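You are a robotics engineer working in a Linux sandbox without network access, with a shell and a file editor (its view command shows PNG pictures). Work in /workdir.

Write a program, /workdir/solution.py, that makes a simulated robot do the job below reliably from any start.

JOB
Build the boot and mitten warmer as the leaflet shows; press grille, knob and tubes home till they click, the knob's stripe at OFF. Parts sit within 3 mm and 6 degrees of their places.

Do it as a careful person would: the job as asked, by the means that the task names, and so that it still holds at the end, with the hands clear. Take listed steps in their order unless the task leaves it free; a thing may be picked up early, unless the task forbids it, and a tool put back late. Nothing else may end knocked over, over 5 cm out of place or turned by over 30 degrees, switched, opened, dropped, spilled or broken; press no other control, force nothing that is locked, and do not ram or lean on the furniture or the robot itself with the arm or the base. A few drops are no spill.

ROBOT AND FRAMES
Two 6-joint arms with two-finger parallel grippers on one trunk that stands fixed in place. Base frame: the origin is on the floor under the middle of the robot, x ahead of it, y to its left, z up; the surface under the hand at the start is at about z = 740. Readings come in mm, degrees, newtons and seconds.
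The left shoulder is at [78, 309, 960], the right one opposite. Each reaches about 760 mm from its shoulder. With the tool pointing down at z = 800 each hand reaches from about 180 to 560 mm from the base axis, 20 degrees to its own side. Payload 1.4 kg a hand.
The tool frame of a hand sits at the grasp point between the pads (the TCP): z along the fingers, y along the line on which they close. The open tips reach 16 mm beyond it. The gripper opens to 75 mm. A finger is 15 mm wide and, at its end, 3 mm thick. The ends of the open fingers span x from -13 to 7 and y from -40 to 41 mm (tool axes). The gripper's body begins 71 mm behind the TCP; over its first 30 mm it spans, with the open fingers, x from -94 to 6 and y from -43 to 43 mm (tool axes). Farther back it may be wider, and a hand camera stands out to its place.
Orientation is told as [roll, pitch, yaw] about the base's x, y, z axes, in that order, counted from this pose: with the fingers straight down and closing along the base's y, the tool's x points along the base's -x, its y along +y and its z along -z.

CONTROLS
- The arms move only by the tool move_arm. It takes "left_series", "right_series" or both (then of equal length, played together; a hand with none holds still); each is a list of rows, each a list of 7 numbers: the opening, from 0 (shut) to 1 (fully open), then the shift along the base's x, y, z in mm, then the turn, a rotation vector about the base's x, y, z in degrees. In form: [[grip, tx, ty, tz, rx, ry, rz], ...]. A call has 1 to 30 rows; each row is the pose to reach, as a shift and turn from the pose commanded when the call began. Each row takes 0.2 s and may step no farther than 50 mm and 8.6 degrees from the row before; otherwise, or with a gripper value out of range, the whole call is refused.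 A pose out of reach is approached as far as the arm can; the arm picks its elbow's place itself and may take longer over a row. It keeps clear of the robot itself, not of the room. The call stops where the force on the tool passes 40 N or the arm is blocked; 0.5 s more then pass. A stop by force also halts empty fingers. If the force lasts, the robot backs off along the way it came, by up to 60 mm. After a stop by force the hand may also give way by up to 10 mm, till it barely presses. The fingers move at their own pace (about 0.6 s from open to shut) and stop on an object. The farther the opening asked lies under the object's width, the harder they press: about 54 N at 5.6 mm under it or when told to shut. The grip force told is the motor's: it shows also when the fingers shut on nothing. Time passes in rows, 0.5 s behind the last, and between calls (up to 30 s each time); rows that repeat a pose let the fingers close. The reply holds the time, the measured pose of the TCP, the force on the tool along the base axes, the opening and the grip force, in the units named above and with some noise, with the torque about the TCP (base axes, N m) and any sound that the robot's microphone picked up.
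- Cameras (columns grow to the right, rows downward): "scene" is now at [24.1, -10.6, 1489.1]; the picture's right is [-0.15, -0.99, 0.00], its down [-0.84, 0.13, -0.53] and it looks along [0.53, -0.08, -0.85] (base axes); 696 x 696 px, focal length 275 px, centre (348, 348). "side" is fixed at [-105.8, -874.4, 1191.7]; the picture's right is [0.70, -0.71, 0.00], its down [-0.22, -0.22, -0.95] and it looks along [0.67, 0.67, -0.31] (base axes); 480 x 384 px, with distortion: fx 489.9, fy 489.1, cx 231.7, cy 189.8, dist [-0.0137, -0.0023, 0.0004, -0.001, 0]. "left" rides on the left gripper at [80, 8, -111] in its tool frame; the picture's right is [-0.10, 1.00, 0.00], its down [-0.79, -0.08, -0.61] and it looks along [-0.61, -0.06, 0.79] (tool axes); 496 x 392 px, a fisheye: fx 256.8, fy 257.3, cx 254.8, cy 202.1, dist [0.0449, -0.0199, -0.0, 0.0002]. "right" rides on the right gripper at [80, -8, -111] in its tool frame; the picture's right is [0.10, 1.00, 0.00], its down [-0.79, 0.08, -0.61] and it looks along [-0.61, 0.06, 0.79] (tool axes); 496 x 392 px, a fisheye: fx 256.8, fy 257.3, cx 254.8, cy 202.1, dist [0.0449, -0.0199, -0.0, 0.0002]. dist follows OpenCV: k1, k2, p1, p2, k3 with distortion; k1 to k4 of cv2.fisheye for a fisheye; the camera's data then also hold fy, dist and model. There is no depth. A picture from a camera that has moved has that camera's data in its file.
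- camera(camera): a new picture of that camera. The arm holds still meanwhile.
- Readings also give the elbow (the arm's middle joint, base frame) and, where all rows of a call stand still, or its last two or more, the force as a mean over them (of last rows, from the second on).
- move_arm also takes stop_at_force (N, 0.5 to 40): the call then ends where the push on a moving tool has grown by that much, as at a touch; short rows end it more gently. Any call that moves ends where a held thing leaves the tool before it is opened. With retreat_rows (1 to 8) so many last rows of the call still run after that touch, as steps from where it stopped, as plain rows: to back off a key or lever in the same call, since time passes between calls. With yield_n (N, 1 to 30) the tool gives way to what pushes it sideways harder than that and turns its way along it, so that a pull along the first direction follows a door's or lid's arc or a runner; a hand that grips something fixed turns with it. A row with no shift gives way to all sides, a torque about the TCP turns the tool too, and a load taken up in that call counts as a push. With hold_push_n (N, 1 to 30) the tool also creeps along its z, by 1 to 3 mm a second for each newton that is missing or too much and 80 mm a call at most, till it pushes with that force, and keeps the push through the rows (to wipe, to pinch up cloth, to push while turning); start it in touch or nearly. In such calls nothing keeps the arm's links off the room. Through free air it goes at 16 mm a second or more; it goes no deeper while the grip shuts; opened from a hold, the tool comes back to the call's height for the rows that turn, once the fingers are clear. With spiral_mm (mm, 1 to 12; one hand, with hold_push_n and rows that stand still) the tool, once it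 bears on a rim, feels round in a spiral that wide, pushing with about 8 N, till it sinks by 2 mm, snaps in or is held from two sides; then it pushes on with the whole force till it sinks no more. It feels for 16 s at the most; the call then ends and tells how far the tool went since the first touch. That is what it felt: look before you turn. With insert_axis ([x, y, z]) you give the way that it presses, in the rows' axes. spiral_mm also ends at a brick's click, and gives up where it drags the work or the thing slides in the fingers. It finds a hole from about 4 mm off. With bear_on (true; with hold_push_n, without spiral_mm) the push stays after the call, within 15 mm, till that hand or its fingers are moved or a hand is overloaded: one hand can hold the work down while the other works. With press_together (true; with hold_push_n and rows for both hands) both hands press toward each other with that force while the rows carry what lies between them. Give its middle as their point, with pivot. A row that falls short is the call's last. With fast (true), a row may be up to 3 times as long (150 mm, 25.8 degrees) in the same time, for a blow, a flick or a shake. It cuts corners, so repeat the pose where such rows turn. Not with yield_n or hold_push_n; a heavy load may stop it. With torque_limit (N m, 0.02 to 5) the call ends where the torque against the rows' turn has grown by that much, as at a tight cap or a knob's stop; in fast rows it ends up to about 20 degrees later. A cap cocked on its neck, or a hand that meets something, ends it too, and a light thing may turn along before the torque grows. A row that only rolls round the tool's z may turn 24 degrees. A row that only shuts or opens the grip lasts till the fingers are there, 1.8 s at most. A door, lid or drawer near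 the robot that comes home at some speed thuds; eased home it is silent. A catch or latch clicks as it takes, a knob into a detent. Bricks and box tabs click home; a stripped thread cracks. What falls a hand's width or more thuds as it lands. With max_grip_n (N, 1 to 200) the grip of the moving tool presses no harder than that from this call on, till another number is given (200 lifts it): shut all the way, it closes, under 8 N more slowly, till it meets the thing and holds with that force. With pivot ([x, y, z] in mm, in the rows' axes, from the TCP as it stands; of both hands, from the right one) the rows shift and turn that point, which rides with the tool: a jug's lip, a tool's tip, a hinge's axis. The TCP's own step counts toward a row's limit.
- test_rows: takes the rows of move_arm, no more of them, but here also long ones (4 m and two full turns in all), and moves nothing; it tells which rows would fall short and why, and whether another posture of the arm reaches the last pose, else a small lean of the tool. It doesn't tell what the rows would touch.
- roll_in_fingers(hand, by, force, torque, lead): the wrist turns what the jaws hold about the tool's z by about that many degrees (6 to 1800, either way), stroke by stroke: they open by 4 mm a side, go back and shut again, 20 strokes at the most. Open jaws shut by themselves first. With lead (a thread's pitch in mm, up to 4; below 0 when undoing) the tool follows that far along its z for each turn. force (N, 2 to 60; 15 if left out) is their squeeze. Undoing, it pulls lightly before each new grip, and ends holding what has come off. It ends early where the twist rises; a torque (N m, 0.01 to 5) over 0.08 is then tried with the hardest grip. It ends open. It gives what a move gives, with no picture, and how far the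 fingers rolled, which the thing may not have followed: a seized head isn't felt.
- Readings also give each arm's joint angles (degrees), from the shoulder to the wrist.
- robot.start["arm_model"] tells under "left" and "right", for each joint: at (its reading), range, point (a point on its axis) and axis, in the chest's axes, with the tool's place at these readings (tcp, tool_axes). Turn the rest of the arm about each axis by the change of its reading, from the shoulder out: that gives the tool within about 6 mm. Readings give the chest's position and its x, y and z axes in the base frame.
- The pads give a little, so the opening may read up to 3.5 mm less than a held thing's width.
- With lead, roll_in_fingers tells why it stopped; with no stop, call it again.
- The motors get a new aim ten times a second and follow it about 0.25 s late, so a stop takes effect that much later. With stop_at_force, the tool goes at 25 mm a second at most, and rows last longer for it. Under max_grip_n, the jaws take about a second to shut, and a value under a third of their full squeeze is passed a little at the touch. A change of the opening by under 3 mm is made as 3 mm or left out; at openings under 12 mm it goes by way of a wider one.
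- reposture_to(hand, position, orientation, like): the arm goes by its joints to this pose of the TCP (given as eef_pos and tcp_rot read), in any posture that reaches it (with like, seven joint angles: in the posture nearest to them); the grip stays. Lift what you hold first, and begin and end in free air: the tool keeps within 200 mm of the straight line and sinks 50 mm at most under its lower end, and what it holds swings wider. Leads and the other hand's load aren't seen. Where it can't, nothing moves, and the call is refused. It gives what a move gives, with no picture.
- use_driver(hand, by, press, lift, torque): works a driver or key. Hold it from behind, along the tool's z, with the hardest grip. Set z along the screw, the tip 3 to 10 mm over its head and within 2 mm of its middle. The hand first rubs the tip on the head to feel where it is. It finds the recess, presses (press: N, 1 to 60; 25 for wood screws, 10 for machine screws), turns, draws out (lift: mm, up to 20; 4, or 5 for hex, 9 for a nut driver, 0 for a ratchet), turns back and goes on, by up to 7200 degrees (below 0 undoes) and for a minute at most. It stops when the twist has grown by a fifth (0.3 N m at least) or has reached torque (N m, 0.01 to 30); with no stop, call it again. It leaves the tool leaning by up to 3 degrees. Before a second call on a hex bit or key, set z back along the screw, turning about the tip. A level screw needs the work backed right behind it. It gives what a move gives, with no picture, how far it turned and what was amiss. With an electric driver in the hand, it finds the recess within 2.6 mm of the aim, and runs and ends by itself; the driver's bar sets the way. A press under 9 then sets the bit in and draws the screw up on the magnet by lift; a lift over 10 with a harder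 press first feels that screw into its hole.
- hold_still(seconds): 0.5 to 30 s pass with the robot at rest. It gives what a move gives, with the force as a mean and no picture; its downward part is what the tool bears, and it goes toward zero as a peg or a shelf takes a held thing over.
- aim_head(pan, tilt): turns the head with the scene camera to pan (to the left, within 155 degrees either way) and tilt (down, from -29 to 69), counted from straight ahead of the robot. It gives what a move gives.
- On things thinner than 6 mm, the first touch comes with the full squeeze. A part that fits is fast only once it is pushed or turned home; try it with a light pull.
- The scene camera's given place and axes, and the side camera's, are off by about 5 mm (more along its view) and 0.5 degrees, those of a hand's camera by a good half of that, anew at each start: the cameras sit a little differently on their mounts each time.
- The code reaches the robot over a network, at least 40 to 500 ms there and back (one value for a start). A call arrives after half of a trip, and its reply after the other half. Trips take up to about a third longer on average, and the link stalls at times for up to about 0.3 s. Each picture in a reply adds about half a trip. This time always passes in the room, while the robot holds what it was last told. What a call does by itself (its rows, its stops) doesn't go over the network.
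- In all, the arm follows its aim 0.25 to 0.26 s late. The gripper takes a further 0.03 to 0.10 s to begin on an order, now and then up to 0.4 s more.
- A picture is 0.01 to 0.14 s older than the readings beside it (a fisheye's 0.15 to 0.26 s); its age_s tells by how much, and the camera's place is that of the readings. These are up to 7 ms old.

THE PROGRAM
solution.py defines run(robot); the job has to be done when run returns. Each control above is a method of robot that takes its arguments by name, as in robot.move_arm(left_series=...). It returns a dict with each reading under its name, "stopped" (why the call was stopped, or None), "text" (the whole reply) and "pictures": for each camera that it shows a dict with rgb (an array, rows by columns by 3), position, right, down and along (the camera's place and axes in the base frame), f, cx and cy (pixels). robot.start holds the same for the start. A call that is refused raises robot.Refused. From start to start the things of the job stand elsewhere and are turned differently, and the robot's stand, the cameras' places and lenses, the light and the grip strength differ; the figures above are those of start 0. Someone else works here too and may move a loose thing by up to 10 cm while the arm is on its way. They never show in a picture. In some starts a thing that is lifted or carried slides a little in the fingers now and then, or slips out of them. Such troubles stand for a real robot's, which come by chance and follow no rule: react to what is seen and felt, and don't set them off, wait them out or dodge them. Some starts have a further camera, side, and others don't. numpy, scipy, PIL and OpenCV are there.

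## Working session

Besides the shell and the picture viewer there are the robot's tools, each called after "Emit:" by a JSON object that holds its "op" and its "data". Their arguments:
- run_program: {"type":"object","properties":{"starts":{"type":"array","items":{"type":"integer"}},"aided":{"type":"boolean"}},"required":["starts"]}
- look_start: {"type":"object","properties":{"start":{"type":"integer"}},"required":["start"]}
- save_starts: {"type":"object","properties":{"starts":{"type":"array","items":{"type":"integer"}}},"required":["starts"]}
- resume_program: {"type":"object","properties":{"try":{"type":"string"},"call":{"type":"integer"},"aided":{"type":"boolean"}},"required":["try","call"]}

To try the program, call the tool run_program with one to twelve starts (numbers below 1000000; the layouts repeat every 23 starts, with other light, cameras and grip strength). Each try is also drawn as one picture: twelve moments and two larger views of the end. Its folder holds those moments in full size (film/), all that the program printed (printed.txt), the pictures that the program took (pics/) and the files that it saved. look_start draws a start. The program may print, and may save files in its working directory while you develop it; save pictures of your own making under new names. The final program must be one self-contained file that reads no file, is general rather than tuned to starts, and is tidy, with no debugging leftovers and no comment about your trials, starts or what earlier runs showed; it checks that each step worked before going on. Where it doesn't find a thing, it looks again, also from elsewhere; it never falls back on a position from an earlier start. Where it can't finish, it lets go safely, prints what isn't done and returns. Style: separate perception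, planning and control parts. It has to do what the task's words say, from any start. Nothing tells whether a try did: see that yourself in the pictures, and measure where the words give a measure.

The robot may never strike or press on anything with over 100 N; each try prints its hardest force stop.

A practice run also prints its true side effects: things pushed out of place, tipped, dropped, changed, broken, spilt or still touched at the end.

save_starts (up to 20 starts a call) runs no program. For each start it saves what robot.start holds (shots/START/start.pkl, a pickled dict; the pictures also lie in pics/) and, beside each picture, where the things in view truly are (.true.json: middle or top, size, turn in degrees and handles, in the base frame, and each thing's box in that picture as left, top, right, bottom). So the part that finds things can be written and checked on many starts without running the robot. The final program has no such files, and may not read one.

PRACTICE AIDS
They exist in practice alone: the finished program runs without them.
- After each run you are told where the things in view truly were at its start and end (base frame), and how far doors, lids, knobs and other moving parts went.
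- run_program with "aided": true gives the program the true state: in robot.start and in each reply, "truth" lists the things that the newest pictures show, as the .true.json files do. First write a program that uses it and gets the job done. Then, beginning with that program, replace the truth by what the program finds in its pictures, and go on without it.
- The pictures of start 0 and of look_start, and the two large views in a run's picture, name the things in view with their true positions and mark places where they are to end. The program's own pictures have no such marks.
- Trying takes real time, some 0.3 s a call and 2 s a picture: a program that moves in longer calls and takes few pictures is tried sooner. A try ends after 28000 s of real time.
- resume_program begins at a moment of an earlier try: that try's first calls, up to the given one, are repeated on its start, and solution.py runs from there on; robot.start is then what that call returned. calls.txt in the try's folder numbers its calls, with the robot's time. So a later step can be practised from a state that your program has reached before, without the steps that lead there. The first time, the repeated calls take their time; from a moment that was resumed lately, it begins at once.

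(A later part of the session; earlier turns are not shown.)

```bash
cd /workdir && wc -l src/*.py && cat src/i_job.py
```

```text
   212 src/a_geometry.py
   164 src/b_robot.py
   399 src/c_kit.py
   121 src/d_calibration.py
   366 src/e_vision.py
   422 src/f_perception.py
   432 src/g_planning.py
   234 src/h_control.py
   576 src/i_job.py
  2926 total


# ======================================================================================
# The job
# ======================================================================================

class Setback(Exception):
    """A step did not work, and can be tried again."""


@dataclass
class Hold:
    """A part in a hand; the grasps are the tool's pose in the part's frame."""
    arm: Arm
    part: Thing
    grasp: np.ndarray           # as last seen
    taken: np.ndarray           # as the fingers closed


def squared_up(grasp):
    """A grasp as it is once the pads have centred the part and turned it parallel to them."""
    pose = inverse(grasp)
    pose = aligned(pose, pose[:3, 2] * [1, 0, 1])
    pose[1, 3] = 0
    return inverse(pose)


def side_of(pose):
    return "left" if origin(pose)[1] > 0 else "right"


class Builder:
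    PATIENCE = 20               # tries without progress after which the job is given up
    SURE_ODDS = 8.0             # log odds at which a tube's foot counts as known
    WITHIN_REACH = WORK_AREA.clip(None, [840, 760])
    AIMS = ((0, 0), (0, 0), (4, 0), (-4, 0), (0, 3.5), (0, -3.5), (8, 0), (-8, 0))

    def __init__(self, robot):
        self.robot = robot
        self.steps = leaflet_steps()
        self.world = World(self.steps)
        self.calibration = Calibration()
        self.arms = {side: Arm(robot, side, self.calibration) for side in MIRROR}
        self.eyes = Perception(robot, self.arms, self.world, self.calibration)
        self.grasp_planner = GraspPlanner(self.world, self.calibration)
        self.path_planner = PathPlanner(self.world, self.calibration)
        self.hold = None
        self.calibrated = set()
        self.tries = 0              # since the last progress
        self.looked_from = []       # postures from which a part could not be made out
        self.suspects = []          # parts of which one has been heard to unlatch

    # ---- getting about ----

    def travel(self, arm, goal, opening=None):
        """Takes an arm to a posture, the other one being out of the way."""
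        if goal is not PARKED:
            self.park(self.arms[OTHER[arm.side]])
        load = (self.hold.part, self.hold.grasp) if self.hold and self.hold.arm is arm else None
        widest = max(opening or 0, arm.width)
        cramped = widest > arm.width + 3 and self.room_of(arm, widest) < 8
        way = self.path_planner.route(arm.side, arm.q, goal, arm.width if cramped else widest, load)
        if way is None:
            raise Setback("no free way for the arm")
        arm.follow(*way, None if cramped else opening)
        if cramped:
            arm.set_opening(opening)

    def room_of(self, arm, opening):
        return self.path_planner.arm_gaps(arm.side, arm.q[None], opening, None)[0]

    def park(self, arm):
        if np.abs(arm.q - PARKED).max() > 5 * DEG:
            self.travel(arm, PARKED)

    def calibrate(self, arm):
        """Looks at the base from the postures in which an arm is least well known."""
        side = arm.side
        postures = self.path_planner.viewpoints(side, origin(self.world.base.pose), (250, 330), 55)

        def doubt(q):
            covariance = self.calibration.uncertainty(partial(self.calibration.tool, side, q, 0))
            return np.trace(covariance[:3, :3]) + 200 ** 2 * np.trace(covariance[3:, 3:])

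        postures = list(postures[::len(postures) // 60 + 1])
        middle = np.median(postures, 0)
        postures.sort(key=lambda q: -self.path_planner.travel_of(q, middle))
        good_looks = 0
        for _ in range(min(9, len(postures))):
            self.travel(arm, postures.pop(), FULL_OPENING)
            good_looks += self.eyes.look(side).shows_base
            if good_looks == 5:
                break
            if good_looks:
                postures.sort(key=doubt)
        if good_looks < 2:
            raise Setback("the hand's camera does not find the base")
        self.calibrated.add(side)

    def ready_arm(self, side):
        if side not in self.calibrated:
            self.calibrate(self.arms[side])
        return self.arms[side]

    # ---- finding things ----

    def survey(self, fallen=False):
        """Looks over the table with the head's camera, the arms being out of the way."""
        for arm in self.arms.values():
            self.park(arm)
        for pan in (None, 0, 30, -30):
            if pan is not None:
                self.robot.aim_head(pan=pan, tilt=55)
            view = self.eyes.look("scene")
            if view.shows_base:
                self.eyes.find_table(view)
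                self.eyes.take_stock(view, fallen)
                return view
        raise Setback("the base is not to be seen")

    def locate(self, kind):
        """The loose parts of a kind; if all are lost, the hands' cameras search the table."""
        def found():
            return [part for part in self.world.loose(kind) if part.pose is not None]

        if not found():
            view = self.survey(fallen=True)
            spots = self.world.spots(self.WITHIN_REACH, 25, 10) + (TABLE_HEIGHT + 15) * UP
            solids = self.world.solids()
            spots = spots[clearance(spots[:, None], 0, solids) > 5]
            wanted = 1 + 8.0 * ~view.sees(spots, solids)
            for part in self.world.loose(kind):
                if part.last_place is not None:
                    wanted += 20 * (np.linalg.norm((spots - part.last_place)[:, :2], axis=1) < 110)
            for _ in range(12):
                if found():
                    break
                wanted *= 1 - 0.9 * self.look_among(spots, wanted)
        if not found():
            raise Setback(f"no {kind.name} is to be seen")
        return found()

    def has_dropped_into(self, seats):
        """Looks whether a part that was lost over one of some seats is in it, if only partly."""
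        for part, seat in itertools.product(self.world.loose(seats[0].kind), seats):
            goal = self.world.goal(seat)
            if part.pose is None and part.last_place is not None and np.linalg.norm(
                    (part.last_place - origin(goal))[:2]) < 30:
                arm = self.ready_arm(side_of(goal))
                view = self.look_at(arm, Thing(part.shape, goal), arm.q)
                part.rest_at(goal, seat)
                if self.eyes.measure_seated(view, part) or self.eyes.find_stuck(view, part, seat):
                    return True
                part.lose()
        return False

    def look_among(self, spots, wanted):
        """Takes stock from over the most wanted of some spots; tells which ones it has covered."""
        near = np.linalg.norm(spots[:, None] - spots, axis=-1) < 110
        k = (near @ wanted).argmax()
        arm = self.ready_arm(side_of(shift(spots[k])))
        posture = self.path_planner.viewpoint(arm.side, Thing(BOOT, shift(spots[k])), arm.q)
        if posture is None:
            return near[k]
        self.travel(arm, posture, FULL_OPENING)
        view = self.eyes.look(arm.side)
        self.eyes.take_stock(view, fallen=True)
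        covered = view.sees(spots, self.world.solids())
        covered &= np.linalg.norm(spots - view.eye, axis=1) < 400
        return covered | (np.linalg.norm(spots - spots[k], axis=1) < 60)

    def look_at(self, arm, thing, near, unlike=()):
        """A view of a thing from well above it."""
        posture = self.path_planner.viewpoint(arm.side, thing, near, unlike)
        if posture is None:
            raise Setback("no place to look from")
        self.travel(arm, posture, FULL_OPENING)
        return self.eyes.look(arm.side)

    def study(self, part, move):
        """Measures a loose part from above, with the hand that is to take it; tells which."""
        arm = self.ready_arm(move.side if move else side_of(part.pose))
        near = arm.joints_for(move.start @ move.grasp) if move else arm.q
        for _ in range(3):
            view = self.look_at(arm, part, near, self.looked_from)
            if self.eyes.study(view, part):
                if part.shape in TUBES and part.foot_odds < self.SURE_ODDS:
                    self.find_foot(arm, part, view)
                return arm.side
            if part.pose is None:
                break
            self.looked_from.append(arm.q)
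        part.lose()
        raise Setback(f"the {part.shape.name} is not where it was")

    def find_foot(self, arm, tube, view):
        """Looks at a tube from close by until it is clear which end is its foot."""
        tube.weigh_ends(0.5 * foot_evidence(view, tube.shape, tube.pose))
        postures = []
        while tube.foot_odds < self.SURE_ODDS and len(postures) < 4:
            postures.append(self.path_planner.side_view(arm.side, tube, arm.q, postures))
            if postures[-1] is None:
                return
            self.travel(arm, postures[-1], FULL_OPENING)
            view = self.eyes.look(arm.side)
            if not self.eyes.study(view, tube):
                raise Setback(f"the {tube.shape.name} is not where it was")
            tube.weigh_ends(foot_evidence(view, tube.shape, tube.pose))

    # ---- taking a part and letting it go ----

    def reach_for(self, move):
        """Brings the open fingers round a part, after a last look, and shuts them."""
        arm, part = self.arms[move.side], move.part
        part.pose = move.start
        planned = move.start @ move.grasp
        opening = self.grasp_planner.widest_opening(arm.side, part, planned, move.opening)
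        self.travel(arm, arm.joints_for(risen(planned, LOOK_RISE)), opening)
        arm.hover(risen(planned, LOOK_RISE), 1)
        if not within(arm.tool(), risen(planned, LOOK_RISE), 10, 5):
            raise Setback(f"the hand does not get to the {part.shape.name}")
        measure = self.eyes.measure_seated if part.seat else self.eyes.measure
        if measure(self.eyes.look(arm.side), part) is False:
            raise Setback(f"the {part.shape.name} is not as expected")
        tool = part.pose @ move.grasp
        if not within(planned, tool, 9, 9):
            raise Setback(f"the {part.shape.name} lies otherwise than planned")
        arm.steer([(risen(tool, 20), 0, 3), (tool, 0, 6), (tool, 0, 4)])
        for limit in (10, 7):
            miss = np.linalg.norm(difference(arm.tool() @ shift(PINCH), tool @ shift(PINCH))[:3])
            if miss > limit:
                raise Setback("something is in the fingers' way")
            if miss > 1.8:
                arm.bias = arm.bias + 0.6 * (arm.joints_for(tool) - arm.q)
                arm.steer([(tool, 0, 6)])
        self.grip(arm, part, move.sure)

    def grip(self, arm, part, sure=True):
        grasp = inverse(part.pose) @ arm.tool()
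        arm.set_opening(0)
        if not -4 < arm.width - part.shape.width < (3 if sure else 35):
            part.doubt = None
            raise Setback(f"the fingers did not close on the {part.shape.name}")
        if arm.width < part.shape.width + 1:
            grasp = squared_up(grasp)
        self.hold, part.held = Hold(arm, part, grasp, grasp), True

    def check_hold(self):
        """Notes where the held part is, or that it has slipped out."""
        hold = self.hold
        hold.part.pose = hold.arm.tool() @ inverse(hold.grasp)
        if hold.arm.width < 0.5 * hold.part.shape.width:
            self.hold = None
            hold.part.lose()
            raise Setback(f"the {hold.part.shape.name} slipped out of the fingers")

    def look_at_hold(self):
        """Measures how the part sits in the fingers; returns the view."""
        hold = self.hold
        self.check_hold()
        view = self.eyes.look(hold.arm.side)
        slid = not within(inverse(hold.taken), inverse(hold.grasp), 3, 3)
        grasp = self.eyes.measure_held(view, hold.part, hold.arm.tool(),
                                       [hold.taken] + [hold.grasp] * slid)
        hold.grasp = hold.grasp if grasp is None else grasp
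        self.check_hold()
        return view

    def let_go(self, pose, seat=None):
        """Opens the fingers on a part that rests at a pose, and takes the hand up and away."""
        arm, part = self.hold.arm, self.hold.part
        clicked = part.clicked
        opening = self.grasp_planner.widest_opening(arm.side, part, arm.tool(), arm.width + 9)
        arm.set_opening(opening)
        self.hold = None
        part.rest_at(pose, seat)
        part.clicked = clicked
        arm.rise(LOOK_RISE)

    def place_among(self, stops):
        """The best pose at one of some stops for the held part, as it now sits in the fingers."""
        hold = self.hold
        pose = self.grasp_planner.place_for(hold.arm.side, hold.part, hold.grasp, stops)
        if pose is None:
            raise Setback(f"the {hold.part.shape.name} cannot be placed as it is held")
        return pose

    def put_down(self, stops):
        """Puts the held part on the table at one of some stops."""
        hold, arm, goal = self.hold, self.hold.arm, self.place_among(stops)
        self.travel(arm, arm.joints_for(shift(0, 0, 20) @ goal @ hold.grasp))
        self.look_at_hold()
        tool = goal @ hold.grasp
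        arm.hover(shift(0, 0, 10) @ tool)
        arm.steer([(tool, 0, 5), (tool, 1.5, 4)])
        arm.relax()
        self.check_hold()
        self.let_go(shift(*(origin(hold.part.pose) - origin(goal))[:2], 0) @ goal)

    # ---- fitting a part ----

    def line_up(self, seat, goal=None):
        """Looks at the held part and a seat from just over it; goes there if no goal is set."""
        hold, arm = self.hold, self.hold.arm
        for _ in range(3):
            if goal is None:
                goal = self.place_among([Stop(self.world.goal(seat), seat)])
                insertion = Insertion(arm, hold.grasp, goal, seat)
                self.travel(arm, arm.joints_for(insertion.tool_at((0, 0), SEAT_RISE + 3)))
                arm.hover(insertion.tool_at((0, 0), SEAT_RISE), 1)
            self.calibration.doubt_base(0.7, 0.2)
            view, carrier = self.look_at_hold(), self.world.part_in(seat.on)
            if carrier and self.eyes.measure_seated(view, carrier) is False:
                carrier.clicked = False
            self.check_latches()
            exact = self.world.goal(seat)
            goal = exact if seat.kind is KNOB else spun_like(exact, goal)
            insertion = Insertion(arm, hold.grasp, goal, seat)
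            if within(arm.tool(), insertion.tool_at((0, 0), SEAT_RISE), 20, 12):
                return insertion
            goal = None
        raise Setback(f"the {seat.kind.name} cannot be lined up with its place")

    def fit(self, seat):
        """Feels the held part into a seat, presses it home if it is to click, and lets it go."""
        hold, arm, goal = self.hold, self.hold.arm, None
        for aim in self.AIMS:
            insertion = self.line_up(seat, goal)
            goal = insertion.goal
            across = insertion.at_mouth[:3, 1]
            enter = insertion.mount if seat.on else insertion.seek
            if enter(aim[0] * np.cross(across, UP) + aim[1] * across):
                break
            insertion.withdraw()
        else:
            raise Setback(f"the {seat.kind.name} does not go in")
        self.check_hold()
        if insertion.offset()[2] < -seat.depth - insertion.tolerance:
            raise Setback(f"the {seat.kind.name} finds nothing to rest on")
        self.check_latches()
        hold.part.pose, hold.part.seat = goal, seat
        if seat.clicks:
            self.press_home(insertion)
        elif not seat.on:
            arm.relax()
        self.let_go(goal, seat)
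        self.calibration.doubt_base(1, 0.3)
        self.confirm(arm, hold.part)

    def heed_sounds(self):
        """Puts each snap and pop down to the latching part nearest to the hand; tells of any."""
        sounds = [sound for arm in self.arms.values() for sound in arm.listen()]
        for sound, place in sounds:
            parts = sorted((part for part in self.world.parts if part.seat and part.seat.clicks),
                           key=lambda part: np.linalg.norm((origin(part.pose) - place)[:2]))
            self.suspects = parts[1:] if sound == "pop" else []
            if parts:
                parts[0].clicked = sound == "snap"
        return bool(sounds)

    def check_latches(self):
        self.heed_sounds()
        for part in self.world.parts:
            if part.seat and part.seat.clicks and not part.clicked:
                raise Setback(f"the {part.shape.name} has come loose")

    def press_home(self, insertion):
        """Presses the held part until it clicks, letting it right itself between presses.

        One that stays silent may have been home already; then another is the loose one.
        """
        arm, part, silent = self.hold.arm, self.hold.part, True
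        for attempt in range(3):
            if attempt:
                arm.relax()
                arm.set_opening(arm.width + 7)
                self.hold, part.held = None, False
                self.grip(arm, part)
                insertion = Insertion(arm, inverse(part.pose) @ arm.tool(), part.pose, part.seat)
            insertion.press()
            silent &= not self.heed_sounds()
            if part.clicked or silent and attempt:
                break
        if silent and insertion.resists_pull() and not self.heed_sounds():
            part.clicked = True
            if self.suspects:
                self.suspects.pop(0).clicked = False

    def set_aside(self, part):
        """Takes a part out of its seat and puts it on the table."""
        move = self.grasp_planner.next_move([part], [])
        if move is None:
            raise Setback(f"the {part.shape.name} cannot be taken out")
        self.carry(move)

    def put_right(self, part):
        """Takes a new hold on a part that is in its seat but not home, to turn and press it.

        A tube that does not click even so may be upside down, and is taken out again.
        """
        for rider in self.world.riders(part):
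            self.set_aside(rider)
        move = self.grasp_planner.righting_move(part)
        if move is None:
            raise Setback(f"the {part.shape.name} cannot be reached")
        arm = self.ready_arm(move.side)
        self.confirm(arm, part, self.look_at(arm, part, arm.joints_for(move.start @ move.grasp)))
        if self.world.is_home(part):
            return
        self.grasp_planner.failures.append(move.start @ move.grasp)
        self.reach_for(move)
        part.pose = spun_like(self.world.goal(part.seat), part.pose)
        if part.shape is KNOB:
            self.turn_to_off()
        if not part.clicked:
            insertion = Insertion(arm, self.hold.grasp, part.pose, part.seat)
            insertion.steer((0, 0), [(insertion.offset()[2], 2, 6)])
            self.press_home(insertion)
        self.let_go(part.pose, part.seat)
        self.calibration.doubt_base(1, 0.3)
        self.confirm(arm, part)
        if part.shape in TUBES and not part.clicked:
            self.set_aside(part)
            part.weigh_ends(-part.foot_odds - 3)
        if not (part.seat and self.world.is_home(part)):
            raise Setback(f"the {part.shape.name} does not go home")

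    def turn_to_off(self):
        arm, knob = self.hold.arm, self.hold.part
        goal, grasp = self.world.goal(knob.seat), inverse(knob.pose) @ arm.tool()
        count = int(abs(difference(knob.pose, goal)[5]) / (3 * DEG)) + 2
        poses = between(knob.pose, goal, np.linspace(0, 1, count))
        arm.steer([(pose @ grasp, 0, 1) for pose in poses] + [(goal @ grasp, 0, 4)])
        knob.pose = goal

    def confirm(self, arm, part, view=None):
        """Makes sure that a part is in its seat, looking from elsewhere if it seems not to be.

        The knob is also looked at anew if its stripe does not show.
        """
        postures = []
        seen = self.eyes.measure_seated(view or self.eyes.look(arm.side), part)
        while (seen is False or not seen and part.shape is KNOB) and len(postures) < 2:
            postures.append(arm.q)
            seen = self.eyes.measure_seated(self.look_at(arm, part, arm.q, postures), part)
        if seen is False:
            for lost in self.world.riders(part) + [part]:
                lost.lose()
            raise Setback(f"the {part.shape.name} is not in its place")

    # ---- the order of things ----

    def supply(self, seats):
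        """Makes one move that brings a part nearer to one of some seats."""
        if self.has_dropped_into(seats):
            return
        planner, parts = self.grasp_planner, self.locate(seats[0].kind)
        move = planner.next_move(parts, seats)
        part = move.part if move else parts[self.tries % len(parts)]
        for _ in range(2):
            side = self.study(part, move)
            move = planner.next_move([part], seats) or planner.clearing_move(part)
            if move is None:
                raise Setback(f"the {part.shape.name} cannot be reached")
            if move.side == side and move.part is part:
                break
            part, seats = move.part, seats if move.part is part else []
        self.carry(move)

    def carry(self, move):
        """Takes a part, and fits it or puts it down; the planner will shun what leads nowhere."""
        arm, part, failures = self.ready_arm(move.side), move.part, self.grasp_planner.failures
        failures.append(move.start @ move.grasp)
        self.reach_for(move)
        part.seat = None
        arm.rise(LOOK_RISE + 10, UP)
        self.look_at_hold()
        failures[-1] = move.goal @ move.grasp
        if move.seat:
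            self.fit(move.seat)
        else:
            self.put_down([Stop(move.goal)])
        if move.seat or self.tries < 2:
            failures.pop()

    def next_task(self):
        """The first thing that the leaflet asks and that is not done; None if there is none."""
        self.heed_sounds()
        for step in self.steps:
            for part in map(self.world.part_in, step):
                if part and not self.world.is_home(part):
                    return partial(self.put_right, part)
            seats = [seat for seat in step if not self.world.part_in(seat)]
            if seats:
                return partial(self.supply, seats)
        return None

    def undone(self):
        seats = [(seat, self.world.part_in(seat)) for step in self.steps for seat in step]
        return [seat.kind.name for seat, part in seats if not (part and self.world.is_home(part))]

    def inspect(self):
        """Looks the finished warmer over."""
        arm = self.ready_arm(side_of(self.world.base.pose))
        view = self.look_at(arm, self.world.base, arm.q)
        for part in self.world.parts:
            self.confirm(arm, part, view)
        if self.undone():
            raise Setback("the knob is not at OFF")

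    def clear_hands(self):
        """After a setback: puts down what is held, and takes the hands up from the things."""
        if self.hold:
            with suppress(Setback):
                self.check_hold()
        if self.hold and self.hold.part.seat:
            self.hold.arm.relax()
            self.let_go(self.hold.part.pose, self.hold.part.seat)
        for arm in self.arms.values():
            held = self.hold and self.hold.arm is arm
            if not held and arm.opening == 0:
                arm.set_opening(min(arm.width + 15, FULL_OPENING))
            if held or self.room_of(arm, arm.width) < 20:
                arm.rise(LOOK_RISE)
        if self.hold:
            self.look_at_hold()
            self.put_away()

    def put_away(self):
        """Puts the held part on a free place; if need be just as it leans, so that it topples."""
        hold, planner = self.hold, self.grasp_planner
        stops = planner.relay_stops(hold.part)
        pose = planner.place_for(hold.arm.side, hold.part, hold.grasp, stops)
        if pose is not None:
            self.put_down([Stop(pose)])
        else:
            self.put_down(planner.relay_stops(hold.part, as_it_leans=True))
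            hold.part.lose()

    def build(self):
        """Works through the leaflet until all is done, or until it gets no further."""
        fewest_left, troubled = len(self.undone()), False
        while self.tries < self.PATIENCE:
            try:
                if troubled:
                    self.clear_hands()
                troubled = False
                if self.world.base.pose is None:
                    self.survey()
                task = self.next_task()
                if task is None:
                    self.inspect()
                    return
                task()
            except Exception as trouble:        # whatever it is, the step is taken anew
                print(f"Setback: {trouble}.")
                troubled = True
            self.tries += 1
            if len(self.undone()) < fewest_left:
                self.tries, fewest_left = 0, len(self.undone())
                self.grasp_planner.failures.clear()
                self.looked_from.clear()

    def finish(self):
        """Leaves the hands empty and clear of the table."""
        for action in (self.clear_hands, *(partial(self.park, arm) for arm in self.arms.values())):
            with suppress(Exception):
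                action()


def run(robot):
    builder = Builder(robot)
    builder.build()
    builder.finish()
    undone = builder.undone()
    print(f"Not done: {', '.join(undone)}." if undone else "The warmer is built.")
```

```bash
cd /workdir && cat dev/scr.py
```

```text
# scramble experiment: the robot first rearranges the parts at random, then starts afresh
import re as _re
SR=np.random.default_rng(int(_re.search(r'start(\d+)',os.getcwd())[1]))
def _gap(b,part,T):
    c,r=part.shape.balls();return clearance(apply(T,c),r,b.world.solids([part]),99.)
def scramble(b):
    b.survey();w=b.world;pl=b.grasp_planner
    tubes=[p for p in w.parts if p.shape in TUBES];rest=[p for p in w.parts if p.shape not in TUBES]
    order=[rest[k] for k in SR.permutation(9)[:4]]+[tubes[k] for k in SR.permutation(4)[:3]]
    for part in order:
        try:
            if part.pose is None: continue
            part.foot_odds=99;m=pl.next_move([part],[])
            if m is None: continue
            b.study(part,m);m=pl.next_move([part],[])
            if m is None: continue
            arm=b.ready_arm(m.side);b.reach_for(m);arm.rise(LOOK_RISE+10,UP);b.look_at_hold()
            board=origin(w.fixtures[2].pose) if w.fixtures[2].pose is not None else np.array([520,330,0])
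            for _ in range(600):
                if part.shape in TUBES:
                    T=shift(board[0]+SR.uniform(-130,160),board[1]+SR.uniform(-150,170),0)@part.shape.lying(SR.uniform(0,7))
                    up=next((h for h in (0,13,28,34) if _gap(b,part,shift(0,0,h+1)@T)>0.5),None)
                    if up is None or w.inset(origin(T)[None])[0]<95: continue
                    T=shift(0,0,up+2)@T;c,r=part.shape.balls()
                    if clearance(apply(shift(0,0,-up)@T,c),r,[s for p in [w.base]+rest if p.pose is not None for s in p.solids()],99.)<5: continue
                else:
                    T=shift(SR.uniform(250,760),SR.uniform(-560,520),0)@part.shape.standing()@turn(2,SR.uniform(0,7))
                    if not 4<_gap(b,part,T)<22 or w.inset(origin(T)[None])[0]<45: continue
                pose=pl.place_for(arm.side,part,b.hold.grasp,[Stop(T)])
                if pose is not None: break
            else: b.put_away();continue
            b.put_down([Stop(pose)]);log('SCRAMBLED',part.shape.name,show(pose))
            if part.shape in TUBES: b.eyes.study(b.look_at(arm,part,arm.q),part)
        except Exception as e:
            log('scramble trouble',repr(e))
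            with suppress(Exception): b.clear_hands()
    b.finish()
def run(robot):
    global SPY,B
    SPY=Spy(robot);SPY.picn=0;old=B=Builder(SPY);scramble(B)
    SPY.start=SPY.hold_still(seconds=0.5);B=Builder(SPY)
    for s in MIRROR: B.arms[s].command=old.arms[s].command;B.arms[s].opening=old.arms[s].opening
    print('AFRESH')
    try: B.build()
    except Exception: print(traceback.format_exc())
    flush();B.finish();print('UNDONE',B.undone(),f"real {time.time()-SPY.t0:.0f}s cpu {time.process_time():.0f}s pics {SPY.pics}")
```

```bash
cd /workdir && cat src/g_planning.py
```

```text
# ======================================================================================
# Planning: how to take a part, where to put it down, and the way there
# ======================================================================================

PARKED = np.array([-55, 0, 92, 78, 90, 0]) * DEG
ARM_ROOM = 25.0         # kept around an arm on its way
LOOK_RISE = 30.0        # how far over a part the hand stops to look at it
SEAT_RISE = 12.0        # how far over the rim of its seat a part stops to be looked at


def rising(tool):
    """The way up from a grasp that leads along the pads."""
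    closing = tool[..., :3, 1]
    return unit(UP - closing * closing[..., 2:])


def risen(tool, by):
    return shift(by * rising(tool)) @ tool


def hand_gaps(side, tools, openings, solids, growth=0.03):
    """Clearances of the hand, whose parts count as larger the farther back they are."""
    centres, radii = hand_balls(side, openings)
    radii = radii + np.clip(-growth * centres[..., 2], 0, 3)
    return clearance(apply(tools, centres), radii, solids, 20.0)


class Grasps:
    """The ways in which the hand fits on a kind of part: tool poses in the part's frame.

    Makeshift grasps, with the fingertips or askew, only serve to move it to a better place.
    """

    def __init__(self, kind, makeshift):
        if kind in TUBES:
            rows = [grid(np.arange(-90, 91, 6), kind.holds, 0, 0, 0)]
            skews = [0, -18, 18, -36, 36]
            more = grid(np.r_[-90:-41:12, 42:91:12], kind.holds[::2], 0, skews, [3, 6])
        else:
            spins = np.arange(0, 360, 7.5) if kind is KNOB else 0
            tilts = np.arange(-40, 61, 5) if kind is KNOB else np.r_[-40:40:5, 40:91:2.5]
            rows = [grid(tilts, kind.holds, spins, 0, 0)]
            more = grid(tilts[tilts > 30], kind.holds[-2:], spins, 0, 5)
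        tilt, hold, spin, skew, short = np.concatenate(rows + [more] * makeshift, 1)
        poses = (shift(0, 0, hold) @ turn(0, skew * DEG) @ tool_pose(spin * DEG, tilt * DEG)
                 @ shift(0, 0, -PINCH[2] - short))
        widths = (kind.width + 26 * np.abs(np.sin(skew * DEG))) / np.cos(skew * DEG)
        openings = widths + 12 - short / 2
        gaps = np.min([hand_gaps(side, poses, openings, kind.solids(np.eye(4)), 0)
                       for side in MIRROR], 0)
        costs = (4 / (gaps.clip(0) + 1) + (0.02 if kind in TUBES else 0.08) * (hold - hold.min())
                 + (short > 0) * (5 + short / 2 + np.abs(skew) / 6))
        flips = turn(0, [0, np.pi] if kind in TUBES else [0])
        self.kind, self.poses = kind, (flips[:, None] @ poses[gaps > 2]).reshape(-1, 4, 4)
        self.openings, self.costs, self.sure = (np.tile(values[gaps > 2], len(flips))
                                                for values in (openings, costs, short == 0))


@dataclass(eq=False)
class Stop:
    """A pose at which a part rests, and what it costs to have a hand on it there."""
    pose: np.ndarray
    seat: Seat = None
    risk: float = 0.0               # of the part's toppling, or rolling into something
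    costs: np.ndarray = None        # by hand and grasp
    frames: np.ndarray = None       # the best of the poses that look the same, by hand and grasp
    checked: bool = False           # against the things around it


@dataclass
class Move:
    """One hand takes a part, seen as lying at `start`, to `goal`."""
    part: Thing
    cost: float
    side: str
    grasp: np.ndarray               # the tool's pose in the part's frame
    opening: float                  # the least with which the fingers pass the part
    sure: bool
    start: np.ndarray
    goal: np.ndarray
    seat: Seat


class GraspPlanner:
    RELAY_AREA = np.array([[280, -560], [680, 560]])
    RELAY_COST = 2.5
    HIGH_COST = 14.0

    def __init__(self, world, calibration):
        self.world, self.calibration = world, calibration
        self.grasps = cache(Grasps)
        self.failures = []          # tool poses at which something went wrong

    @staticmethod
    def alike(kind):
        """The turns of a part that leave it looking the same."""
        return turn(2, np.arange(0, 1 if kind is KNOB else 360, 7.5) * DEG)

    # ---- one hand on one part ----

    def obstacles(self, part):
        return [TABLE] + self.world.solids([part])

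    def rate(self, side, tools, openings, sure, seat, solids):
        """The cost of having the hand at each of some poses on a part; inf where it cannot.

        With a makeshift grasp the hand may roll farther, and may brush against things.
        With no solids given, only the table is minded, and that roughly.
        """
        costs = np.full(len(tools), np.inf)
        rise = seat.depth + SEAT_RISE if seat else LOOK_RISE
        lean, roll = (np.pi - lean_of(tools)) / DEG, np.abs(tools[:, 2, 1])
        k = np.flatnonzero((lean < 78) & (roll < np.where(sure, 0.52, 0.75)))
        k = k[joint_margin(solve_joints(side, tools[k])) > -8]
        q, raised = (self.calibration.joints(side, risen(tools[k], by)) for by in (0, rise))
        margin = np.minimum(joint_margin(q), joint_margin(raised))
        stretch = (48 - np.minimum(q, raised)[:, 2] / DEG).clip(0) / 10
        k, q, margin, stretch = (values[margin > 1] for values in (k, q, margin, stretch))
        openings, slack = (np.broadcast_to(values, len(tools))[k]
                           for values in (openings, np.where(sure, 0, 3)))
        lowest = apply(tools[k], [(7, 0, 16), (-7, 0, 16), (95, 0, -112)])[..., 2].min(1)
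        gaps = np.minimum(lowest - TABLE_HEIGHT - (openings / 2 + 3) * roll[k], 20)
        if solids and len(k):
            gaps = clearance(*self.calibration.link_balls(side, q), solids + TRUNK) - 10
            for height in (seat.recess if seat else 0, rise):
                free = gaps + slack > 1.5
                gaps[free] = np.minimum(gaps[free], hand_gaps(
                    side, risen(tools[k[free]], height), openings[free], solids + BODY_ROOM))
        leaning = ((lean[k] - 10) / 45) ** 2 * (1.0 if seat else 0.3)
        if seat:
            leaning += ((lean[k] - 54).clip(0) / 8) ** 2
        if seat and seat.on:        # seen from straight above, a nozzle hides its tube
            sight = tools[k, 2, :3] @ unit(origin(nominal_camera(side)) - PINCH)
            leaning += 3 * np.exp(-(np.arccos(sight.clip(-1, 1)) / (22 * DEG)) ** 2)
        tightness = np.where(gaps > 1.5, 10 / gaps.clip(1), 10 - 2 * gaps)
        strain = 4 / margin + stretch ** 2 + 4 * roll[k] ** 2
        costs[k] = np.where(gaps + slack > 1.5, tightness + strain + leaning, np.inf)
        for failure in self.failures if len(k) else ():
            apart = difference(failure, tools[k]) / np.repeat([25, 15 * DEG], 3)
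            costs[k] += 4 * np.exp(-0.5 * (apart ** 2).sum(1))
        return costs

    def assess(self, grasps, stop, solids):
        frames = stop.pose @ self.alike(grasps.kind)
        tools = (frames[:, None] @ grasps.poses).reshape(-1, 4, 4)
        openings, sure = np.tile(grasps.openings, len(frames)), np.tile(grasps.sure, len(frames))
        costs = np.array([self.rate(side, tools, openings, sure, stop.seat, solids)
                          for side in MIRROR])
        if solids and not stop.seat:
            k = np.flatnonzero(np.isfinite(costs).any(0))
            eyes = origin(risen(tools[k], LOOK_RISE) @ nominal_camera("left"))
            hidden = np.any([solid.hides(origin(stop.pose), eyes, 0) for solid in solids], 0)
            costs[:, k] += 3 * hidden
        costs = costs.reshape(2, len(frames), -1)
        stop.costs = costs.min(1) + grasps.costs / 2 + stop.risk / 2
        stop.frames, stop.checked = frames[costs.argmin(1)], solids is not None
        if stop.seat:
            stop.costs[:, ~grasps.sure] = np.inf
        return stop

    def widest_opening(self, side, part, tool, least):
        """An opening that leaves the fingers more room around a part, if its neighbours allow."""
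        openings = np.minimum(least + np.array([0, 3, 6, 9]), FULL_OPENING)
        gaps = hand_gaps(side, tool, openings, self.obstacles(part))
        return openings[gaps >= min(gaps[0] - 0.5, 4)].max()

    def place_for(self, side, part, grasp, stops):
        """The best pose for a part, held as it is, at one of some stops; or None."""
        solids, best = self.obstacles(part), (np.inf, None)
        for stop in stops:
            frames = stop.pose @ self.alike(part.shape)
            costs = self.rate(side, frames @ grasp, part.shape.width + 9, False, stop.seat, solids)
            option = costs.min() + stop.risk, frames[costs.argmin()]
            best = min(best, option, key=lambda option: option[0])
        return best[1]

    # ---- sequences of moves ----

    def relay_stops(self, part, as_it_leans=False):
        """Free places on the table where a part can be put down and taken anew."""
        kind = part.shape
        spins = np.arange(0, 360 if kind is KNOB else 1, 45)
        stances = list(kind.standing() @ turn(2, spins * DEG))
        if (kind in TUBES or lean_of(part.pose) > 40 * DEG) and kind.length > 2 * kind.radius:
            stances += list(kind.lying(np.arange(0, 360, 30) * DEG))
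        if as_it_leans:
            lowest = apply(part.pose, np.concatenate(kind.hulls))[:, 2].min()
            landed = shift(*-origin(part.pose)[:2], TABLE_HEIGHT - lowest) @ part.pose
            stances = turn(2, np.arange(0, 360, 30) * DEG) @ landed
        return [stop for stance in stances for stop in self.free_stops(part, stance)]

    def free_stops(self, part, stance):
        """Stops, spread over the table, at which a part in some stance is clear of all else."""
        spots = self.world.spots(self.RELAY_AREA, 20, 40)
        centres, radii = part.shape.balls()
        centres = spots[:, None] + apply(stance, centres)
        room = np.minimum(clearance(centres, radii, self.world.solids([part]), 70.0),
                          (self.world.inset(centres) - radii).min(1) - 25)
        risks = 40 / room.clip(1) - 0.5 + 12 * (part.shape in TUBES) * stance[2, 2]
        chosen = []
        for k in np.argsort(-room + 0.05 * np.linalg.norm(spots - [400, 0, 0], axis=1)):
            if room[k] > 15 and all(np.linalg.norm(spots[k] - spots[j]) > 85 for j in chosen):
                chosen.append(k)
        return [Stop(shift(spots[k]) @ stance, risk=risks[k]) for k in chosen[:14]]

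    def seat_stops(self, grasps, seats, solids):
        """Stops at some seats; one that would hamper the filling of another costs more."""
        def ease(stop):
            costs = np.sort(stop.costs.min(0)[grasps.sure].clip(0, 20))
            return costs[:len(costs) // 2].mean()

        stops = [self.assess(grasps, Stop(self.world.goal(seat), seat), solids) for seat in seats]
        harms = [sum(ease(self.assess(grasps, Stop(other.pose, other.seat),
                                      solids + grasps.kind.solids(stop.pose))) - ease(other)
                     for other in stops if other is not stop) for stop in stops]
        for stop, harm in zip(stops, harms):
            stop.costs += 1.5 * (harm - min(harms))
        return stops

    def cheapest_chain(self, first, relays, ends):
        """The cheapest list of stops from the first to an end, over three relays at most."""
        best, chains = (np.inf, None), [(0.0, [first])]
        for _ in range(4 if relays else 1):
            taking = np.array([cost + chain[-1].costs.ravel() for cost, chain in chains])
            costs, sources, longer = taking.min(0), taking.argmin(0), []
            for stop in ends + relays:
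                totals = costs + stop.costs.ravel()
                longer.append((totals.min(), chains[sources[totals.argmin()]][1] + [stop]))
            best = min([best] + longer[:len(ends)], key=lambda option: option[0])
            chains = [(cost + self.RELAY_COST, chain) for cost, chain in longer[len(ends):]]
        return best

    def chain_move(self, part, seats, grasps):
        """The first move of the best way into one of some seats, or, with none, to a free place."""
        solids = self.obstacles(part)
        first = self.assess(grasps, Stop(part.pose), solids)
        if not np.isfinite(first.costs).any():
            return None
        ends = self.seat_stops(grasps, seats, solids)
        cost, chain = self.cheapest_chain(first, [], ends)
        least = first.costs.min() + min((end.costs.min() for end in ends), default=0)
        if cost > least + self.RELAY_COST + 3:
            places = [self.assess(grasps, stop, None) for stop in self.relay_stops(part)
                      if seats or np.linalg.norm(origin(stop.pose) - origin(part.pose)) > 100]
            relays, ends = (places, ends) if seats else ([], places)
            while True:
                cost, chain = self.cheapest_chain(first, relays, ends)
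                unchecked = [stop for stop in chain or () if not stop.checked]
                if not unchecked:
                    break
                self.assess(grasps, unchecked[0], solids)
        return chain and self.move_between(part, cost, grasps, first, chain[1])

    @staticmethod
    def move_between(part, cost, grasps, first, second):
        hand, k = np.unravel_index((first.costs + second.costs).argmin(), first.costs.shape)
        return Move(part, cost, list(MIRROR)[hand], grasps.poses[k], grasps.openings[k],
                    grasps.sure[k], first.frames[hand, k], second.frames[hand, k], second.seat)

    def next_move(self, parts, seats):
        """The best first move that gets one of some parts nearer to a seat; or None."""
        moves = []
        for makeshift in (False, True):
            if all(move.cost > self.HIGH_COST for move in moves):
                grasps = self.grasps(parts[0].shape, makeshift)
                moves += filter(None, (self.chain_move(part, seats, grasps) for part in parts))
        return min(moves, key=lambda move: move.cost, default=None)

    def clearing_move(self, part):
        """A move that takes the nearest loose neighbour, if it can be had, away from a part."""
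        centres, radii = part.shape.balls()

        def gap(other):
            return clearance(apply(part.pose, centres), radii, other.solids(), 99.0)

        others = [other for other in self.world.loose()
                  if other is not part and other.pose is not None and gap(other) < 70]
        moves = (self.next_move([other], []) for other in sorted(others, key=gap))
        return next(filter(None, moves), None)

    def righting_move(self, part):
        """A grasp on a part in its seat, with which to press or turn it; None if there is none."""
        grasps, goal = self.grasps(part.shape, False), self.world.goal(part.seat)
        first, second = (self.assess(grasps, Stop(pose, part.seat), self.obstacles(part))
                         for pose in (spun_like(goal, part.pose), goal))
        cost = (first.costs + second.costs).min()
        return self.move_between(part, cost, grasps, first, second) if np.isfinite(cost) else None


class PathPlanner:
    def __init__(self, world, calibration):
        self.world, self.calibration = world, calibration
        self.random = np.random.default_rng(0)

    # ---- ways through the air ----

    def arm_gaps(self, side, q, opening, load):
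        """Clearances of a whole arm in several postures; the load is a part and its grasp."""
        centres, radii = hand_balls(side, opening)
        solids = [TABLE] + TRUNK + self.world.solids([load[0]] if load else [])
        if load:
            inner, sizes = load[0].shape.balls()
            centres, radii = np.r_[centres, apply(inverse(load[1]), inner)], np.r_[radii, sizes]
        hand = apply(self.calibration.tool(side, q), centres)
        return np.minimum(clearance(hand, radii, solids + BODY_ROOM, 70.0),
                          clearance(*self.calibration.link_balls(side, q), solids, 70.0))

    @staticmethod
    def travel_of(q0, q1):
        """Roughly how far, in mm, the hand gets between postures."""
        return np.linalg.norm((q1 - q0) * [550, 450, 400, 280, 220, 130], axis=-1)

    def postures_along(self, q0, q1):
        return np.linspace(q0, q1, int(self.travel_of(q0, q1) / 10) + 2)

    def escape(self, side, q, opening, load):
        """Postures along the straight way that best takes the hand from a tight place."""
        tool = self.calibration.tool(side, q)
        back = -tool[:3, 2]
        ways = unit([rising(tool), rising(tool) + back, back, back * [1, 1, 0.2], UP])
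        lengths = np.arange(0, 121, 8)
        postures = self.calibration.joints(side, shift(ways[:, None] * lengths[:, None]) @ tool)
        gaps, margins = self.arm_gaps(side, postures, opening, load), joint_margin(postures)
        fine = margins > min(margins[0, 0] - 0.1, 1)
        fine &= gaps > np.maximum.accumulate(gaps, 1) - 1.5
        merits = np.where(np.logical_and.accumulate(fine, 1),
                          np.minimum(gaps, ARM_ROOM) - 0.05 * lengths, -np.inf)
        way, last = np.unravel_index(merits.argmax(), merits.shape)
        return [q] + list(postures[way, 1:last + 1])

    def route(self, side, start, goal, opening, load=None):
        """Postures along a free way between two, and the clearance at each; or None."""
        out, back = (self.escape(side, q, opening, load) for q in (start, goal))
        ends = np.array([out[-1], back[-1]])
        end_gaps = self.arm_gaps(side, ends, opening, load)

        def is_free(room, q0, q1):
            q = self.postures_along(q0, q1)
            needed = (end_gaps - 1.5 + 0.12 * self.travel_of(q[:, None], ends)).min(1)
            return (self.arm_gaps(side, q, opening, load) > np.minimum(needed, room)).all()

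        for room in ARM_ROOM / np.array([1, 2, 4]):
            direct = is_free(room, *ends)
            corners = list(ends) if direct else self.explore(*ends, partial(is_free, room))
            if corners:
                corners = out[:-1] + corners + back[-2::-1]
                q = np.concatenate(list(map(self.postures_along, corners, corners[1:])))
                return q, self.arm_gaps(side, q, opening, load)
        return None

    def explore(self, start, goal, is_free):
        """Grows random trees from both postures until they meet; returns the way's corners."""
        trees = [[[start]], [[goal]]]
        for attempt in range(300):
            mine, other = trees[attempt % 2], trees[1 - attempt % 2]
            aim = mine[0][0] + self.random.uniform(0, 0.6) * (other[0][0] - mine[0][0])
            aim = aim + self.random.normal([0, -22, 3, 10, 0, 0], [15, 15, 18, 18, 15, 20]) * DEG
            aim = np.clip(aim, JOINT_LOW + 5 * DEG, JOINT_HIGH - 5 * DEG)
            branch = min(mine, key=lambda way: self.travel_of(way[-1], aim))
            share = min(1, self.random.uniform(40, 250) / self.travel_of(branch[-1], aim))
            new = branch[-1] + share * (aim - branch[-1])
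            if is_free(branch[-1], new):
                mine.append(branch + [new])
                meeting = min(other, key=lambda way: self.travel_of(way[-1], new))
                if is_free(new, meeting[-1]):
                    way = mine[-1] + meeting[::-1]
                    return self.shortened(way[::-1] if attempt % 2 else way, is_free)
        return None

    @staticmethod
    def shortened(way, is_free):
        corners, k = [way[0]], 0
        while k < len(way) - 1:
            k = next(j for j in range(len(way) - 1, k, -1) if j == k + 1 or is_free(way[k], way[j]))
            corners.append(way[k])
        return corners

    # ---- places to look from ----

    def viewpoints(self, side, target, distances, room, off_axis=14):
        """Free postures from which the hand's camera has a point in the open half of its view."""
        heading, tilt, roll, distance = grid(np.arange(-140, 141, 20), np.arange(-38, 63, 11),
                                             [-25, 0, 25], distances)
        sight = nominal_camera(side) @ turn(0, off_axis * DEG) @ shift(0, 0, distance)
        tools = turn(2, heading * DEG) @ turn(0, roll * DEG) @ tool_pose(0, tilt * DEG)
        tools = shift(target - origin(tools @ sight)) @ tools
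        q = self.calibration.joints(side, tools)
        q = q[joint_margin(q) > 5]
        return q[self.arm_gaps(side, q, FULL_OPENING, None) > room] if len(q) else q

    def viewpoint(self, side, thing, near, unlike=()):
        """A posture, near a given one, with a clear and steep view of a thing; or None.

        It keeps away from the postures in `unlike`, and the hand stays over all loose parts.
        """
        target = origin(thing.pose)
        q = self.viewpoints(side, target, (220, 260, 310, 370), 45)
        q = q[origin(self.calibration.tool(side, q))[:, 2] > TABLE_HEIGHT + 110] if len(q) else q
        if not len(q):
            return None
        eyes = origin(self.calibration.hand_camera(side, q, 0))
        costs = (0.5 * self.travel_of(q, near) + 400 * (1 - unit(eyes - target)[:, 2])
                 + np.linalg.norm(eyes - target, axis=1))
        for other in unlike:
            costs += 400 * np.exp(-(self.travel_of(q, other) / 150) ** 2)
        points = np.concatenate([solid.corners()[::3] for solid in thing.solids()])
        solids = self.world.solids([thing])
        best = np.argsort(costs)[:40]
        hidden = [np.any([solid.hides(eye, points, -1) for solid in solids], 0).mean()
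                  for eye in eyes[best]]
        return q[best[(costs[best] + 500 * np.array(hidden)).argmin()]]

    def side_view(self, side, tube, near, unlike):
        """A posture with a close view of both ends of a tube from the side; or None."""
        target = origin(tube.pose)
        q = np.concatenate([self.viewpoints(side, target, (135, 150, 165, 180, 200, 230), 16, angle)
                            for angle in (14, 27)])
        if not len(q):
            return None
        cameras = self.calibration.hand_camera(side, q, 0)
        way = origin(cameras) - target
        reach = tube.shape.length / 2 + 6
        ends = apply(inverse(cameras) @ tube.pose, [-reach * UP, reach * UP])
        off_middle = np.abs(np.arctan2(ends[..., 1], ends[..., 2]) / DEG + 20.5).max(1)
        costs = (np.linalg.norm(way, axis=1) + 100 * (1 - unit(way)[:, 2])
                 + 100 * np.abs(unit(way) @ tube.pose[:3, 2]) + 0.05 * self.travel_of(q, near)
                 + 40 * (off_middle - 18).clip(0))
        for other in unlike:
            costs += 100 * np.exp(-(self.travel_of(q, other) / 100) ** 2)
        return q[costs.argmin()]
```

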